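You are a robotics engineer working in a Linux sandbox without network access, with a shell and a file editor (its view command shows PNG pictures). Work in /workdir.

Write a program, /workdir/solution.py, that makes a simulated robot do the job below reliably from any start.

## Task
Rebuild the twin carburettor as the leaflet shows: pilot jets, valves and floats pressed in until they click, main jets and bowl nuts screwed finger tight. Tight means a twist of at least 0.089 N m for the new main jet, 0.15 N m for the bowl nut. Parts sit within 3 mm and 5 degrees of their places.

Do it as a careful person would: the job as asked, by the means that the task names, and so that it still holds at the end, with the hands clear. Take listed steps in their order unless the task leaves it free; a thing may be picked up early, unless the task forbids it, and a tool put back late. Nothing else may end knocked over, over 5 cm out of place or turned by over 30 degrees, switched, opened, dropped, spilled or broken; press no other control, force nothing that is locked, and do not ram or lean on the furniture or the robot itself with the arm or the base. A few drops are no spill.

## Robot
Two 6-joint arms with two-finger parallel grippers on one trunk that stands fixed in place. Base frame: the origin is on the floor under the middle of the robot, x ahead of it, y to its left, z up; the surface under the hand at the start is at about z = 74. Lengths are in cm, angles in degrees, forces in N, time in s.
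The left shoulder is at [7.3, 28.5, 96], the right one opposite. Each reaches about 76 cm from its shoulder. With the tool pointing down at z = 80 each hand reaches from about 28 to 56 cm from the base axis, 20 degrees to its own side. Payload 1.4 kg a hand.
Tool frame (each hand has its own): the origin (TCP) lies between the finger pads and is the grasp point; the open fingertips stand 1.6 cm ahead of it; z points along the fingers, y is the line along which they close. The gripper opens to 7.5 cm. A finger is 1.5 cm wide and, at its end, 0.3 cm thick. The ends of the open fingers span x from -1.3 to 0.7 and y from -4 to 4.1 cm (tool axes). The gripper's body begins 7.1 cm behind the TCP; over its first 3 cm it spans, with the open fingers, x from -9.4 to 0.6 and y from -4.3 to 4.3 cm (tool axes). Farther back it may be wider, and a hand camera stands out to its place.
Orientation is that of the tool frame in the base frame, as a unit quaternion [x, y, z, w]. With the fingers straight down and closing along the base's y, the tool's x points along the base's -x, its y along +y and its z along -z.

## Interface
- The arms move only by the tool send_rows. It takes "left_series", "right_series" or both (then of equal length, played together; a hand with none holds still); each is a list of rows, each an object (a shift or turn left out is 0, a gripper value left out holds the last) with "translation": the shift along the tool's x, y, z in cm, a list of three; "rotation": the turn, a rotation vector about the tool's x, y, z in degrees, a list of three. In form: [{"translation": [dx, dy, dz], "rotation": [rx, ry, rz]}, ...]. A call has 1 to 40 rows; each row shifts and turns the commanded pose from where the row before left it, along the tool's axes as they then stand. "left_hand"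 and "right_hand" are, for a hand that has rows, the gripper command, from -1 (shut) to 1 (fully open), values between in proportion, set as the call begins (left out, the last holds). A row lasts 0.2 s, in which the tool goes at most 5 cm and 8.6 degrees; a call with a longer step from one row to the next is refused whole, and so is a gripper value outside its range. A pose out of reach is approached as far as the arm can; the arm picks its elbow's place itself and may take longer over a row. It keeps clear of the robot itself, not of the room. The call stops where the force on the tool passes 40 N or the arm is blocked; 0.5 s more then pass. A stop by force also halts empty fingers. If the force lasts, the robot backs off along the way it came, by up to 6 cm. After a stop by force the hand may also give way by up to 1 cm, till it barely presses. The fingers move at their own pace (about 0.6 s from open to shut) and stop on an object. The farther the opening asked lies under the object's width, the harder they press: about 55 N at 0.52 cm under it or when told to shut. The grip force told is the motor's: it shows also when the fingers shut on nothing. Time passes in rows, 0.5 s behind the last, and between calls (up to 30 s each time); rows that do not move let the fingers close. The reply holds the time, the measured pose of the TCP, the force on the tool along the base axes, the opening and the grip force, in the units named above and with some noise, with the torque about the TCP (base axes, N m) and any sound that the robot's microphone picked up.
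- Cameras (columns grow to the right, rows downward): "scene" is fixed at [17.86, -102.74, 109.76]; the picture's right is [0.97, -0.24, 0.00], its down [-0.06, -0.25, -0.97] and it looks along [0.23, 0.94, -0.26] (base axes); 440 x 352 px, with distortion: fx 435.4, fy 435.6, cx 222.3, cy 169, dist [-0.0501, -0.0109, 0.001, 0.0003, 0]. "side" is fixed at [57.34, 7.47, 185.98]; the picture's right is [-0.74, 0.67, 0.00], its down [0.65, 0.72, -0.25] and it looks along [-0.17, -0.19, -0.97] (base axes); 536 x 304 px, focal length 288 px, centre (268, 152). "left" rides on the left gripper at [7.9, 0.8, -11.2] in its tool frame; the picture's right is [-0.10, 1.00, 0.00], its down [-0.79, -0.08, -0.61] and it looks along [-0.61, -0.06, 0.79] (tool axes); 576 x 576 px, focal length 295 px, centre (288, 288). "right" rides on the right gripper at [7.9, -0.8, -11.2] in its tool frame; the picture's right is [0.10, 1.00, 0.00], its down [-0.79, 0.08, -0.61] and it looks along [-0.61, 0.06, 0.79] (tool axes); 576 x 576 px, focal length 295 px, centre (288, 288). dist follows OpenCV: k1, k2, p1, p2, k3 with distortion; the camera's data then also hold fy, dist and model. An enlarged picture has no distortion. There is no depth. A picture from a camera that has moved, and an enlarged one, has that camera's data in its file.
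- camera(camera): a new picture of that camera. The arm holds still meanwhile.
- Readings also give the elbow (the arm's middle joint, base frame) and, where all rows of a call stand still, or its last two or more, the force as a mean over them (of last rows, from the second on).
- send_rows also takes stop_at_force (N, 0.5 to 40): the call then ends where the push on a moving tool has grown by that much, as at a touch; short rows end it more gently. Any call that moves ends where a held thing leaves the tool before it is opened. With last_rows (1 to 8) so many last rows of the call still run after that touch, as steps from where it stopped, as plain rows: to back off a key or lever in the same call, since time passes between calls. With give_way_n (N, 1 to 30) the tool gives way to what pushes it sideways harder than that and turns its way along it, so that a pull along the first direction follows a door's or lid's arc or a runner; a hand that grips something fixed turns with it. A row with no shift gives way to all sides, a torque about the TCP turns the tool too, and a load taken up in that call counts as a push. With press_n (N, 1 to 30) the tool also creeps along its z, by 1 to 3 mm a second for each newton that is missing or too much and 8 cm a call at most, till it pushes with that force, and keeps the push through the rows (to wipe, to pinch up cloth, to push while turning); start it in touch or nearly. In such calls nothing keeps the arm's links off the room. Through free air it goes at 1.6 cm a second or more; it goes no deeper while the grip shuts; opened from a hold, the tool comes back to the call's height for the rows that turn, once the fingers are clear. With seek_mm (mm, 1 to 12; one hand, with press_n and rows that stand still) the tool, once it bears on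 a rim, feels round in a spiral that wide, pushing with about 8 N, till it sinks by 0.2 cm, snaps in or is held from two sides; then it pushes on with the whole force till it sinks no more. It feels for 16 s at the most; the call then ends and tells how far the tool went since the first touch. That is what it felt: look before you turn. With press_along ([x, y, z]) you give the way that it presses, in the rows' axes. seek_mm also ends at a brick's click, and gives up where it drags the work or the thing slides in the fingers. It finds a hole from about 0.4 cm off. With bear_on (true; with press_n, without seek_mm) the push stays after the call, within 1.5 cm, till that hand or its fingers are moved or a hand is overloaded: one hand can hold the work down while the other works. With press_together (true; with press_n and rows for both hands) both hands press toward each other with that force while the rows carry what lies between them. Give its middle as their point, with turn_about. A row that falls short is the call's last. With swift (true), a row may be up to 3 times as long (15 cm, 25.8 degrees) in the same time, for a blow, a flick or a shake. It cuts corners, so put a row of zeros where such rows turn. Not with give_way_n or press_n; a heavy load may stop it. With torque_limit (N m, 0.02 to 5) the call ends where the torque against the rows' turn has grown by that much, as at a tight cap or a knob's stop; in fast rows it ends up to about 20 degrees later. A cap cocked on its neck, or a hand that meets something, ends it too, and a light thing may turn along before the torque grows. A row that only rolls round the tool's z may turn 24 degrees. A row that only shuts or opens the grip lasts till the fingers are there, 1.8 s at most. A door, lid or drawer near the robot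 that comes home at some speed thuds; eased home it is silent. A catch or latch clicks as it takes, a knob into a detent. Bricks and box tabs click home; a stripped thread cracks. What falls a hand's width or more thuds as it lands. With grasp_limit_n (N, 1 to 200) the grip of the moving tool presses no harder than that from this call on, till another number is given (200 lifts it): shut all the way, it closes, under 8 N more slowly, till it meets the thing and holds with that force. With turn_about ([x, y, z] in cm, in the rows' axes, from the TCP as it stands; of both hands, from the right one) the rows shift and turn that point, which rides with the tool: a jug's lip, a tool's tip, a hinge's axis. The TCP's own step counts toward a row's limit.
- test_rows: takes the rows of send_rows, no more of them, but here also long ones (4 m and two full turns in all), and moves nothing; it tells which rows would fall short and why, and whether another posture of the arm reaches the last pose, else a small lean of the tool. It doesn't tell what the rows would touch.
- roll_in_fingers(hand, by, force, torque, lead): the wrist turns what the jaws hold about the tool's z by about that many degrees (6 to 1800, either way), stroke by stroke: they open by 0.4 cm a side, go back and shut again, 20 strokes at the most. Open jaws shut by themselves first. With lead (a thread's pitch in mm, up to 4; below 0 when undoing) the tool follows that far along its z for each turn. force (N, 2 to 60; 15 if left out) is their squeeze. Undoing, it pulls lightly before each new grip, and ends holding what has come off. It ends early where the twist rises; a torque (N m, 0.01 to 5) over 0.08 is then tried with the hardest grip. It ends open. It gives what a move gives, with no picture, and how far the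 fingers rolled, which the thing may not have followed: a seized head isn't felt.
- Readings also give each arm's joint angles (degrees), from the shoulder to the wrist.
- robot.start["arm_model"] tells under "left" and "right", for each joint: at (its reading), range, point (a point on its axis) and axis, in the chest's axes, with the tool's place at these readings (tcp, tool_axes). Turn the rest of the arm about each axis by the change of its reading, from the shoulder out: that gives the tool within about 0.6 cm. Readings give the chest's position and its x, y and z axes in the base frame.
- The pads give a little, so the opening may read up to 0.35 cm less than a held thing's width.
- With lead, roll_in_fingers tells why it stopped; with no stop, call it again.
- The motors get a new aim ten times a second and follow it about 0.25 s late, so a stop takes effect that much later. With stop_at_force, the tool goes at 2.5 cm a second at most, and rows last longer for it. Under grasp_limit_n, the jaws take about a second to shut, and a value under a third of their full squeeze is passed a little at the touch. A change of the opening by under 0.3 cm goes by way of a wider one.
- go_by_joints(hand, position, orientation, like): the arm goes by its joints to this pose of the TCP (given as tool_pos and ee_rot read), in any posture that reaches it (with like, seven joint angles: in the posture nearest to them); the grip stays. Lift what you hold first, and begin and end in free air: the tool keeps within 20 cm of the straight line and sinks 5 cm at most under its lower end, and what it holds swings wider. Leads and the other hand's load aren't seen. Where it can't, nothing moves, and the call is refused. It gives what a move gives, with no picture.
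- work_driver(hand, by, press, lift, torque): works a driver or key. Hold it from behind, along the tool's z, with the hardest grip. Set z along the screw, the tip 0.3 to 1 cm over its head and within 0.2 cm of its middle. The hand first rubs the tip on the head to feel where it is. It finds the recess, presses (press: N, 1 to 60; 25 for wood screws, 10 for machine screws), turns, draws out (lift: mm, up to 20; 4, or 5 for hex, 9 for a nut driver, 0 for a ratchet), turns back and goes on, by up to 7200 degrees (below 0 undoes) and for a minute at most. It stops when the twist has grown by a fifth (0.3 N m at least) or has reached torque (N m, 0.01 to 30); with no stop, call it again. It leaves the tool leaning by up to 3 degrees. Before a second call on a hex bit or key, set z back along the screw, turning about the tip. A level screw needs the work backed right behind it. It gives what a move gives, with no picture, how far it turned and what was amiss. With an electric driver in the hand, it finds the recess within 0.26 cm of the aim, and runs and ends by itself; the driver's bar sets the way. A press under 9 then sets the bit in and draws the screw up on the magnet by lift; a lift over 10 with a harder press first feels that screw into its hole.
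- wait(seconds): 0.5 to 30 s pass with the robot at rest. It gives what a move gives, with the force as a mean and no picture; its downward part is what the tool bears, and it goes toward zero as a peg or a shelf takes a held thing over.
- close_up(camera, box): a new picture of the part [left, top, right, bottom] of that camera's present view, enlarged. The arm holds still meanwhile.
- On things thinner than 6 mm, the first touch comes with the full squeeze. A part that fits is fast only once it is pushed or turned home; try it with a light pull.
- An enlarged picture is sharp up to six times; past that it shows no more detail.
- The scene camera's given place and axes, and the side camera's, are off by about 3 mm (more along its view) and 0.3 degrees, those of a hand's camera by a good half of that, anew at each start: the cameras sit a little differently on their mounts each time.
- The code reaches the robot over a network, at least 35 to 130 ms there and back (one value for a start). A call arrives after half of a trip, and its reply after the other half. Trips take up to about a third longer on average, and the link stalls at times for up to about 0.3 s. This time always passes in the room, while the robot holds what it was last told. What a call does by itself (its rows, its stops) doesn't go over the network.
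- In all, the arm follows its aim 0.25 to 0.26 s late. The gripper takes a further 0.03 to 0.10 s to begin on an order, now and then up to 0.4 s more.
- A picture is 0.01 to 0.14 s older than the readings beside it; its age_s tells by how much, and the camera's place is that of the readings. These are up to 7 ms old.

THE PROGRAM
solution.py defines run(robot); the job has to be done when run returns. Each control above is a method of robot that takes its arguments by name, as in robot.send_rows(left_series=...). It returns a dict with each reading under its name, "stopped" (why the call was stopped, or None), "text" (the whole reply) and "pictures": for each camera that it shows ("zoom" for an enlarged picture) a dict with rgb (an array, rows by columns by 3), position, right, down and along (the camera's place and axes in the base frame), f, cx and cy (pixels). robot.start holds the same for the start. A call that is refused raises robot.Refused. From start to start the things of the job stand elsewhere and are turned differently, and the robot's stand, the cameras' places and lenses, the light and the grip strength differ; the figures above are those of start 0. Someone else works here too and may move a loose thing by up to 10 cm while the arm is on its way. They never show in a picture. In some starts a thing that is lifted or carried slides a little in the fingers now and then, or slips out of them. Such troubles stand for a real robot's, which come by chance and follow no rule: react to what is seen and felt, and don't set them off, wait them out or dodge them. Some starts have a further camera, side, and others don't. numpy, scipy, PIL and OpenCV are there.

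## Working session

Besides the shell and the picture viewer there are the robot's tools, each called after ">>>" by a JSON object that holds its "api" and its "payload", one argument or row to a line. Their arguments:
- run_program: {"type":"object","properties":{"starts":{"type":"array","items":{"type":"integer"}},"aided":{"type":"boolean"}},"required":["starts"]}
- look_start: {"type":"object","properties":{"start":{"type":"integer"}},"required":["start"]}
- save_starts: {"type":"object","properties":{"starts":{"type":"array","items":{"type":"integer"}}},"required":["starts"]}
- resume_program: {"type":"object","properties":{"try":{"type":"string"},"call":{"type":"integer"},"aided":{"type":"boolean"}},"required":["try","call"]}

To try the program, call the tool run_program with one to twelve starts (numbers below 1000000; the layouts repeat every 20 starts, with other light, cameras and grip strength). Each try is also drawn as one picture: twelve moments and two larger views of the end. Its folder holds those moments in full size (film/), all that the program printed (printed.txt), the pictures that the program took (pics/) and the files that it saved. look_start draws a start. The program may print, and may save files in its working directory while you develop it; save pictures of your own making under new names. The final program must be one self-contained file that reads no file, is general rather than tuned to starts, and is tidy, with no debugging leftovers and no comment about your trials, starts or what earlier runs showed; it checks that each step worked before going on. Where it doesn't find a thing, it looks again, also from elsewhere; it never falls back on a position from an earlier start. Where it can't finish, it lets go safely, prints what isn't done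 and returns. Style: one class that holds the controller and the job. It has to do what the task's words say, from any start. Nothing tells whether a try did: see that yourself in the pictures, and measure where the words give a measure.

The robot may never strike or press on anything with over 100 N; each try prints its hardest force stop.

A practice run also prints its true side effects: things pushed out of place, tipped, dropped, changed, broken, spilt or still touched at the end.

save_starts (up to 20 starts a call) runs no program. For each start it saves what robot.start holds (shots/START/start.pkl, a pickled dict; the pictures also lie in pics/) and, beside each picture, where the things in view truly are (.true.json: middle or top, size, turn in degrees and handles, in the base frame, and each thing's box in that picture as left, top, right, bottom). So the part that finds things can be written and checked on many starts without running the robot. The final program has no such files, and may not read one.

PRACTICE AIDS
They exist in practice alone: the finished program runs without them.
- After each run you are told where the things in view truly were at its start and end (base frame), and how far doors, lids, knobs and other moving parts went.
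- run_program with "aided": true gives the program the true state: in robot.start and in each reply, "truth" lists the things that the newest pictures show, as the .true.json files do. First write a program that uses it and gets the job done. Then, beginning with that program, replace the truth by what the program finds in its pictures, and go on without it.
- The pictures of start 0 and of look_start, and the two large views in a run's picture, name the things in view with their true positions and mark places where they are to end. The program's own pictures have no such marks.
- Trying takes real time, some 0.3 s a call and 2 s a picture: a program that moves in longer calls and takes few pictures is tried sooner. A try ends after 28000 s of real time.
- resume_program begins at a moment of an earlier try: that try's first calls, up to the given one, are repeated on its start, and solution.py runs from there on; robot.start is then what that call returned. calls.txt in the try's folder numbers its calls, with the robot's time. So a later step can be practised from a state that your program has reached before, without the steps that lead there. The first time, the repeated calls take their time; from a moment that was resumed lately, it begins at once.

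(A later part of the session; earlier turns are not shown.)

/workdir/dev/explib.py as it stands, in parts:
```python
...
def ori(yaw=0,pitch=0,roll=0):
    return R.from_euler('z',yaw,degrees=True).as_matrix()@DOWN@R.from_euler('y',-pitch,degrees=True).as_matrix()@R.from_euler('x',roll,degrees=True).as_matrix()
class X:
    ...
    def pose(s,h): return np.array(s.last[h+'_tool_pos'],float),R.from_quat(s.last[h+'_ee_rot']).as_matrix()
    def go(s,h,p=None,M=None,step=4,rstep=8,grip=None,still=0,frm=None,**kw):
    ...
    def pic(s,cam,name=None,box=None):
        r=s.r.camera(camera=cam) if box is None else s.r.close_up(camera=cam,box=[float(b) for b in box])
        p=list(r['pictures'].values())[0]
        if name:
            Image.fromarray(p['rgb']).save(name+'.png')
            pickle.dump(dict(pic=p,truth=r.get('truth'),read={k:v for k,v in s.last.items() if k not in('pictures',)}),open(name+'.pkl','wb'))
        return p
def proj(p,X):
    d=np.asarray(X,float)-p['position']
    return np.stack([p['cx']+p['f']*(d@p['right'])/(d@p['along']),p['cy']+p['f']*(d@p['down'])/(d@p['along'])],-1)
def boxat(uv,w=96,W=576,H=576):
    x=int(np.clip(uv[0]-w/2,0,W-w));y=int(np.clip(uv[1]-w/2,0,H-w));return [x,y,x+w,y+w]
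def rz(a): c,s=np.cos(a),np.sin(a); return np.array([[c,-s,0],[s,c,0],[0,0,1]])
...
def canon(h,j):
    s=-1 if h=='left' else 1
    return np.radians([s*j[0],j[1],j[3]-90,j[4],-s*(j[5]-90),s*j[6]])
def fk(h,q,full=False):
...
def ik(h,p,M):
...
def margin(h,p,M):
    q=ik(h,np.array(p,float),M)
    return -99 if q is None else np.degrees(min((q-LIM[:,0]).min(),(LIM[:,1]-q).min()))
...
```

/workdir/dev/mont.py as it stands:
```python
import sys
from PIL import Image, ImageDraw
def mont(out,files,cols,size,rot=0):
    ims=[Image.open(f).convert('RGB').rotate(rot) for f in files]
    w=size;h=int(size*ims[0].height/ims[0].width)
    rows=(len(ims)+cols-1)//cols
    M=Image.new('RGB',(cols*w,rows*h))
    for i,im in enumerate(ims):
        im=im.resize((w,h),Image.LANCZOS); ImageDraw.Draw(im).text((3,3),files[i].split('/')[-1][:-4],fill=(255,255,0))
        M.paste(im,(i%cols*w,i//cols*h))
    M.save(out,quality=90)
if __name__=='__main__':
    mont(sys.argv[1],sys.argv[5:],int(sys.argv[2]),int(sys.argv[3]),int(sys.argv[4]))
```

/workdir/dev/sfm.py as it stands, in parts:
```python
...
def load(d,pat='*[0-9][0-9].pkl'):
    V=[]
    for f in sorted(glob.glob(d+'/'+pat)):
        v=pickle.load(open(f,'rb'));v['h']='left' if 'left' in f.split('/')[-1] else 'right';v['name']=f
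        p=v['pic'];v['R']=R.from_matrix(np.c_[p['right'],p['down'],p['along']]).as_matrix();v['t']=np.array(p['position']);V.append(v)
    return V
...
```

```bash
cd /workdir
cat >> dev/explib.py <<'E'
import os,builtins
if 'runs' in os.getcwd():
    LOG=open('log.txt','w')
    def print(*a): builtins.print(*a,file=LOG,flush=True)
E
cat dev/explib.py > solution.py; cat >> solution.py <<'E'
def run(robot):
    x=X(robot)
    h='right'
    x.go('left',[22,38,99])
    L=[]
    def rec(tag):
        L.append((tag,x.cmd[h],{k:v for k,v in x.last.items() if k.startswith(h) or k=='clock' or k.startswith('chest')},time.time()))
    x.go(h,[44,-14,92],ori(10,5)); rec('arrive')
    for i in range(8):
        x.last=robot.wait(seconds=.5); rec('wait')
    for i in range(6):
        x.go(h); rec('still')
    for ax in range(3):
        for s,n in((1,24),(-1,30)):
            for i in range(n):
                x.go(h,x.cmd[h][0]+np.eye(3)[ax]*s*0.03); rec(f'ax{ax}')
    for i in range(30):
        x.go(h,x.cmd[h][0]+[0,0,-.1]); rec('down')
    pickle.dump(L,open('fr.p','wb'))
E
cat > dev/plot.py <<'E'
import numpy as np,cv2
COL=[(0,0,255),(0,160,0),(255,0,0),(0,160,255),(200,0,200),(160,160,0),(0,0,0)]
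def plot(out,panels,W=1400,H=220):
    ims=[]
    for title,Y in panels:
        Y=np.array(Y,float);Y=Y.reshape(len(Y),-1);im=np.full((H,W,3),255,np.uint8);lo,hi=np.nanmin(Y),np.nanmax(Y);hi=max(hi,lo+1e-6)
        fy=lambda y:H-10-(y-lo)/(hi-lo)*(H-25);xs=50+np.arange(len(Y))*(W-60)/max(1,len(Y)-1)
        st=10**np.floor(np.log10((hi-lo)/2.5));st*=5 if (hi-lo)/st>18 else 2 if (hi-lo)/st>9 else 1
        for g in np.arange(np.ceil(lo/st),np.floor(hi/st)+1)*st:
            cv2.line(im,(45,int(fy(g))),(W,int(fy(g))),(220,220,220));cv2.putText(im,f'{g:.3g}',(0,int(fy(g))+4),0,.4,(0,0,0))
        for k in range(Y.shape[1]):
            pts=np.c_[xs,fy(Y[:,k])].astype(np.int32);cv2.polylines(im,[pts],False,COL[k%7],1,cv2.LINE_AA)
            for p in pts: cv2.circle(im,tuple(map(int,p)),1,COL[k%7],-1)
        cv2.putText(im,title,(60,12),0,.45,(0,0,0));ims.append(im)
    cv2.imwrite(out,np.vstack(ims))
E
```

```text
(no output)
```

>>> {"api": "run_program", "payload": {
  "starts": [0],
  "aided": true
}}

```text
start 0: the program ran to its end; ended at 184 s after 208 calls; force stops 0; side effects: none; picture: runs/007_start0/film.png
truly, at the start (base frame, cm): twin carburettor middle [48.5, -12.5, 80.2], turned -84.0 degrees; emulsion tube middle [34.5, -1.5, 75.6], turned 40.0 degrees; bowl gasket middle [52.8, 9.0, 75.9], turned -90.0 degrees; carburettor bowl middle [52.8, 19.0, 76.5], turned -90.0 degrees; emulsion tube middle [42.3, -45.9, 76.4], turned -88.0 degrees; bowl gasket middle [51.5, -41.1, 75.9], turned -89.0 degrees; carburettor bowl middle [51.3, -31.1, 76.5], turned -89.0 degrees; new main jet middle [37.2, 16.2, 77.5], turned -90.0 degrees; new pilot jet middle [44.2, 25.9, 75.1], turned 86.0 degrees; float valve middle [33.0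, 2.1, 74.9], turned -16.0 degrees; carburettor float middle [53.0, 32.1, 75.2], turned 165.0 degrees; bowl nut middle [31.1, 23.2, 75.9], turned -47.0 degrees; new main jet middle [35.7, -34.2, 77.5], turned -89.0 degrees; new pilot jet middle [32.8, -49.2, 75.1], turned 151.0 degrees; float valve middle [31.0, -31.7, 74.9], turned -65.0 degrees; carburettor float middle [33.9, -10.6, 75.2], turned -166.0 degrees
truly, at the end (base frame, cm): twin carburettor middle [48.5, -12.5, 80.2], turned -84.0 degrees; emulsion tube middle [34.5, -1.5, 75.6], turned 40.0 degrees; bowl gasket middle [52.8, 9.0, 75.9], turned -90.0 degrees; carburettor bowl middle [52.8, 19.0, 76.5], turned -90.0 degrees; emulsion tube middle [42.3, -45.9, 76.4], turned -88.0 degrees; bowl gasket middle [51.5, -41.1, 75.9], turned -89.0 degrees; carburettor bowl middle [51.3, -31.1, 76.5], turned -89.0 degrees; new main jet middle [37.2, 16.2, 77.5], turned -90.0 degrees; new pilot jet middle [44.2, 25.9, 75.1], turned 86.0 degrees; float valve middle [33.0, 2.1, 74.9], turned -16.0 degrees; carburettor float middle [53.0, 32.1, 75.2], turned 165.0 degrees; bowl nut middle [31.1, 23.2, 75.9], turned -47.0 degrees; new main jet middle [35.7, -34.2, 77.5], turned -89.0 degrees; new pilot jet middle [32.8, -49.2, 75.1], turned 151.0 degrees; float valve middle [31.0, -31.7, 74.9], turned -65.0 degrees; carburettor float middle [33.9, -10.6, 75.2], turned -166.0 degrees
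```

```bash
cd /workdir; cat > /tmp/fr.py <<'E'
import sys;sys.path.insert(0,'dev')
from explib import *
from plot import plot
L=pickle.load(open(sys.argv[1],'rb'))
P=np.array([l[2]['right_tool_pos'] for l in L]);C=np.array([l[1][0] for l in L])
Q=np.degrees([ik('right',l[2]['right_tool_pos'],R.from_quat(l[2]['right_ee_rot']).as_matrix()) for l in L]);Qc=np.degrees([ik('right',*l[1]) for l in L]);J=np.degrees([canon('right',l[2]['right_joint angles']) for l in L])
print(L[-1][3]-L[0][3],len(L),L[-1][2]['clock'])
plot('pics/m.png',[('pos, cmd mm',np.c_[P-C[0],C-C[0]]*10),('err mm',(P-C)*10),('J-Qc',J-Qc),('J',J-J[0]),('chest mm',np.array([l[2]['chest position'] for l in L])*10-[0,0,960]),('F',[l[2]['right_contact_force'] for l in L])])
E
python3 /tmp/fr.py runs/007_start0/fr.p
```

```text
103.05676460266113 207 184.1
```

View /workdir/pics/m.png

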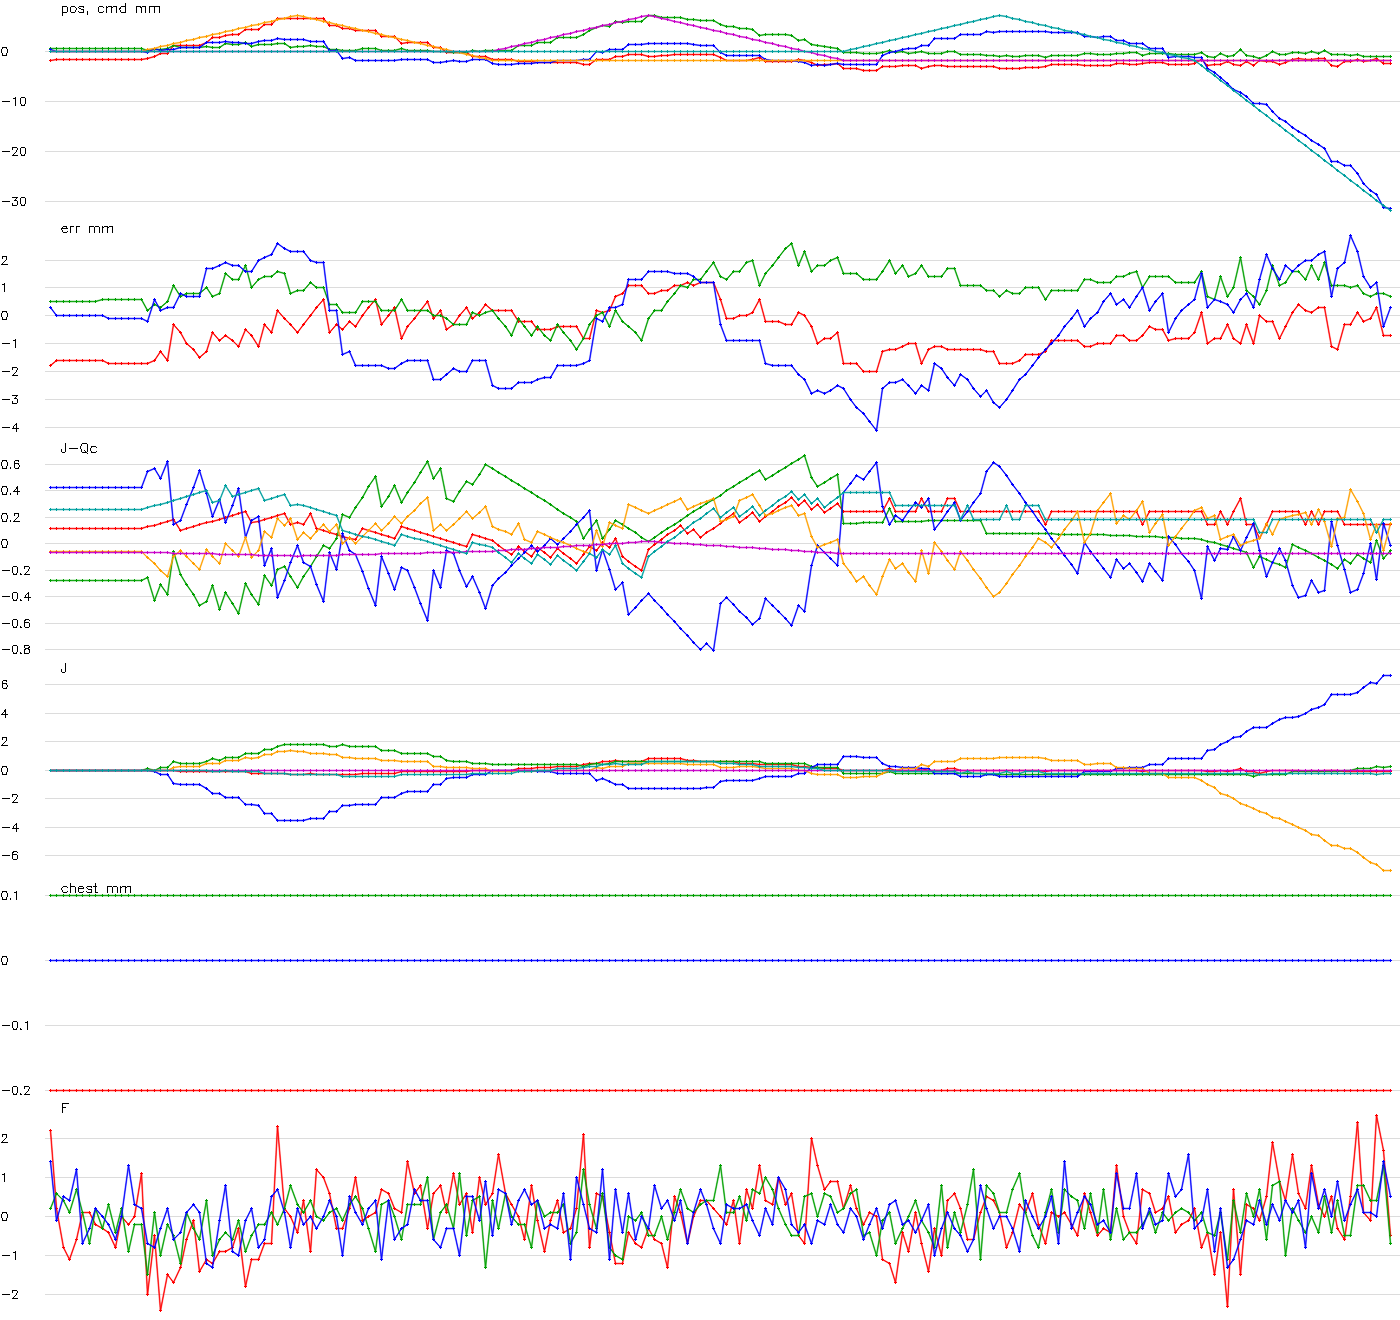

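```bash
cd /workdir
cat dev/explib.py > solution.py; cat >> solution.py <<'E'
OFF={'left':np.radians([-0.36,0.71,-0.33,-1.27,1.41,5.16]),'right':np.radians([1.54,0.47,-0.02,-1.85,-3.21,0.53])}
def run(robot):
    x=X(robot); T=robot.start['truth']; N=[50]
    def goto(h,p,M,**k):
        q=ik(h,np.array(p,float),M)
        if q is None or margin(h,p,M)<2: print('unreach',p); return False
        x.go(h,*fk(h,q-OFF[h]),still=3,**k); return True
    def true_pic(h,p):
        pr,Mr=x.pose(h);pt,Mt=fk(h,ik(h,pr,Mr)+OFF[h]);D=Mt@Mr.T
        return dict(p,position=pt+D@(p['position']-pr),right=D@p['right'],down=D@p['down'],along=D@p['along'])
    def shoot(h,targets):
        n=N[0];N[0]+=1
        p=true_pic(h,x.pic(h,f'{h}{n}'))
        for name,c,size in targets:
            w=int(np.clip(size*295/((np.array(c)-p['position'])@p['along']),96,576))
            x.pic(h,f'{h}{n}_{name}',boxat(proj(p,c),w))
    def view(h,c,yaw,el,dist,targets,up=35):
        # camera at elevation el, target 'up' degrees above the picture's middle
        M=ori(yaw,52.4+up-el);d=rz(np.radians(yaw))@[np.cos(np.radians(el)),0,-np.sin(np.radians(el))]
        p=np.array(c)-d*dist-M@[7.9,0,-11.2]
        print('view',N[0],p)
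        if p[2]<80.5 or (np.hypot(p[0]-48.5,p[1]+12.5)<18 and p[2]<89.5): print('low'); return
        p0=x.cmd[h][0]
        if p0[2]<92: x.go(h,[p0[0],p0[1],92])
        if not goto(h,[p[0],p[1],max(p[2],92)],M): return
        if p[2]<92: goto(h,p,M)
        shoot(h,targets)
    x.go('left',[22,38,99])
    h='right'
    C=np.array([48.5,-12.5,84]);ax=np.array([np.cos(np.radians(-84)),np.sin(np.radians(-84)),0])
    ch=[('chR',C+5*ax,12),('chL',C-5*ax,12),('chRz',C+5*ax+[0,0,1],6)]
    for yaw,el in((6,88),(6,55),(6,25),(70,35),(85,22),(-40,50)): view(h,C+4*ax,yaw,el,21,ch)
    for name,k,size in(('tube',4,5),('main',12,4),('pilot',13,4),('valve',14,4),('float',15,8.5),('bowl',6,12),('gasket',5,12)):
        c=T[k]['centre']
        for yaw,el in((0,88),(-30 if name!='float' else 14,24),(-75,40) if size>6 else (0,50)):
            view(h,c,yaw,el,17,[(name,c,size)]+([('nut',[50.3,-52,76],6)] if name=='gasket' else []),up=38)
    x.go(h,[30,-25,95]);goto(h,[28,-20,99],ori(0,0))
    h='left';c=T[11]['centre']
    for yaw,el in((-20,88),(-20,22),(30,45)): view(h,c,yaw,el,17,[('nut',c,6)],up=38)
    x.go(h,[28,25,99])
    # the right gripper, seen by the left camera and by its own
    goto('left',[33,12,103],ori(-90,62))
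    for yaw,g in((0,1),(0,-1),(88,-1),(88,1),(88,-.7),(-60,-.7)):
        goto('right',[33,-10,94],ori(yaw,0),grip=g)
        shoot('left',[('tip',[33,-10,95],7),('hand',[35,-10,104],30)])
        shoot('right',[('own',[33,-10,93.5],4 if g<0 else 11)])
E
```

```text
(no output)
```

>>> {"api": "run_program", "payload": {
  "starts": [0],
  "aided": true
}}

```text
start 0: the program ran to its end; ended at 156 s after 144 calls; force stops 0; side effects: none; picture: runs/008_start0/film.png
truly, at the start (base frame, cm): twin carburettor middle [48.5, -12.5, 80.2], turned -84.0 degrees; emulsion tube middle [34.5, -1.5, 75.6], turned 40.0 degrees; bowl gasket middle [52.8, 9.0, 75.9], turned -90.0 degrees; carburettor bowl middle [52.8, 19.0, 76.5], turned -90.0 degrees; emulsion tube middle [42.3, -45.9, 76.4], turned -88.0 degrees; bowl gasket middle [51.5, -41.1, 75.9], turned -89.0 degrees; carburettor bowl middle [51.3, -31.1, 76.5], turned -89.0 degrees; new main jet middle [37.2, 16.2, 77.5], turned -90.0 degrees; new pilot jet middle [44.2, 25.9, 75.1], turned 86.0 degrees; float valve middle [33.0, 2.1, 74.9], turned -16.0 degrees; carburettor float middle [53.0, 32.1, 75.2], turned 165.0 degrees; bowl nut middle [31.1, 23.2, 75.9], turned -47.0 degrees; new main jet middle [35.7, -34.2, 77.5], turned -89.0 degrees; new pilot jet middle [32.8, -49.2, 75.1], turned 151.0 degrees; float valve middle [31.0, -31.7, 74.9], turned -65.0 degrees; carburettor float middle [33.9, -10.6, 75.2], turned -166.0 degrees
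truly, at the end (base frame, cm): twin carburettor middle [48.5, -12.5, 80.2], turned -84.0 degrees; emulsion tube middle [34.5, -1.5, 75.6], turned 40.0 degrees; bowl gasket middle [52.8, 9.0, 75.9], turned -90.0 degrees; carburettor bowl middle [52.8, 19.0, 76.5], turned -90.0 degrees; emulsion tube middle [42.3, -45.9, 76.4], turned -88.0 degrees; bowl gasket middle [51.5, -41.1, 75.9], turned -89.0 degrees; carburettor bowl middle [51.3, -31.1, 76.5], turned -89.0 degrees; float valve middle [33.0, 2.1, 74.9], turned -16.0 degrees; carburettor float middle [53.0, 32.1, 75.2], turned 165.0 degrees; bowl nut middle [31.1, 23.2, 75.9], turned -47.0 degrees; new main jet middle [35.7, -34.2, 77.5], turned -89.0 degrees; new pilot jet middle [32.8, -49.2, 75.1], turned 151.0 degrees; float valve middle [31.0, -31.7, 74.9], turned -65.0 degrees; carburettor float middle [33.9, -10.6, 75.2], turned -166.0 degrees; bowl nut middle [50.0, -54.6, 75.9], turned 91.0 degrees; carburettor parts board middle [47.0, 14.0, 75.7], turned -90.0 degrees
```

```bash
cd /workdir/runs/008_start0; grep -E "^(view|low|unre)" log.txt | tr '\n' ';'; ls *.png | tr '\n' ' '
```

```text
view 50 [ 55.93 -15.74  93.71];unreach [np.float64(55.9288899634306), np.float64(-15.741225319774834), np.float64(93.70509437598893)];view 50 [ 49.54 -16.41  95.98];view 51 [ 43.5  -17.05  94.69];view 52 [ 47.72 -19.77  95.47];view 53 [ 48.4  -22.45  94.39];view 54 [ 48.6  -16.21  95.99];view 55 [ 50.07 -45.9   82.53];unreach [np.float64(50.0687862356055), np.float64(-45.9), 92];view 55 [ 40.48 -44.85  86.07];view 56 [ 44.65 -45.9   86.01];view 57 [ 43.47 -34.2   83.63];view 58 [ 33.88 -33.15  87.17];view 59 [ 38.05 -34.2   87.11];view 60 [ 40.57 -49.2   81.23];view 61 [ 30.98 -48.15  84.77];unreach [ 30.98 -48.15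  84.77];view 62 [ 35.15 -49.2   84.71];view 63 [ 38.77 -31.7   81.03];view 64 [ 29.18 -30.65  84.57];unreach [ 29.18 -30.65  84.57];view 65 [ 33.35 -31.7   84.51];view 66 [ 41.67 -10.6   81.33];low;view 66 [ 31.86 -11.11  84.87];low;view 66 [ 34.07 -11.22  85.08];low;view 66 [ 59.07 -31.1   82.63];unreach [np.float64(59.0687862356055), np.float64(-31.1), 92];view 66 [ 49.48 -30.05  86.17];low;view 66 [ 51.47 -31.72  86.38];view 67 [ 59.27 -41.1   82.03];unreach [np.float64(59.2687862356055), np.float64(-41.1), 92];view 67 [ 49.68 -40.05  85.57];view 68 [ 51.67 -41.72  85.78];view 69 [38.4  20.54 82.03];view 70 [28.81 24.03 85.49];unreach [np.float64(28.806731917732048), np.float64(24.03468132113827), 92];view 70 [32.4  23.95 85.68];film.png left69.png left69_nut.png left70.png left70_nut.png left71.png left71_hand.png left71_tip.png left73.png left73_hand.png left73_tip.png left75.png left75_hand.png left75_tip.png left77.png left77_hand.png left77_tip.png left79.png left79_hand.png left79_tip.png left81.png left81_hand.png left81_tip.png right50.png right50_chL.png right50_chR.png right50_chRz.png right51.png right51_chL.png right51_chR.png right51_chRz.png right52.png right52_chL.png right52_chR.png right52_chRz.png right53.png right53_chL.png right53_chR.png right53_chRz.png right54.png right54_chL.png right54_chR.png right54_chRz.png right55.png right55_tube.png right56.png right56_tube.png right57.png right57_main.png right58.png right58_main.png right59.png right59_main.png right60.png right60_pilot.png right61.png right61_pilot.png right62.png right62_pilot.png right63.png right63_valve.png right64.png right64_valve.png right65.png right65_valve.png right66.png right66_bowl.png right67.png right67_gasket.png right67_nut.png right68.png right68_gasket.png right68_nut.png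 right72.png right72_own.png right74.png right74_own.png right76.png right76_own.png right78.png right78_own.png right80.png right80_own.png right82.png right82_own.png 
```

```bash
cd /workdir
d=runs/008_start0; python3 dev/mont.py pics/m.jpg 4 450 180 $d/left71_hand.png $d/left73_tip.png $d/left77_hand.png $d/left75_hand.png $d/left79_tip.png $d/left81_tip.png $d/left81_hand.png $d/left71.png $d/right72_own.png $d/right74_own.png $d/right80_own.png $d/right80.png;  python3 dev/mont.py pics/m2.jpg 4 450 180 $d/right55_tube.png $d/right58_main.png $d/right61_pilot.png $d/right64_valve.png $d/right66_bowl.png $d/right68_gasket.png $d/left70_nut.png $d/right50_chR.png $d/right50_chRz.png $d/right53_chR.png $d/right53_chRz.png $d/right54_chR.png
```

```text
(no output)
```

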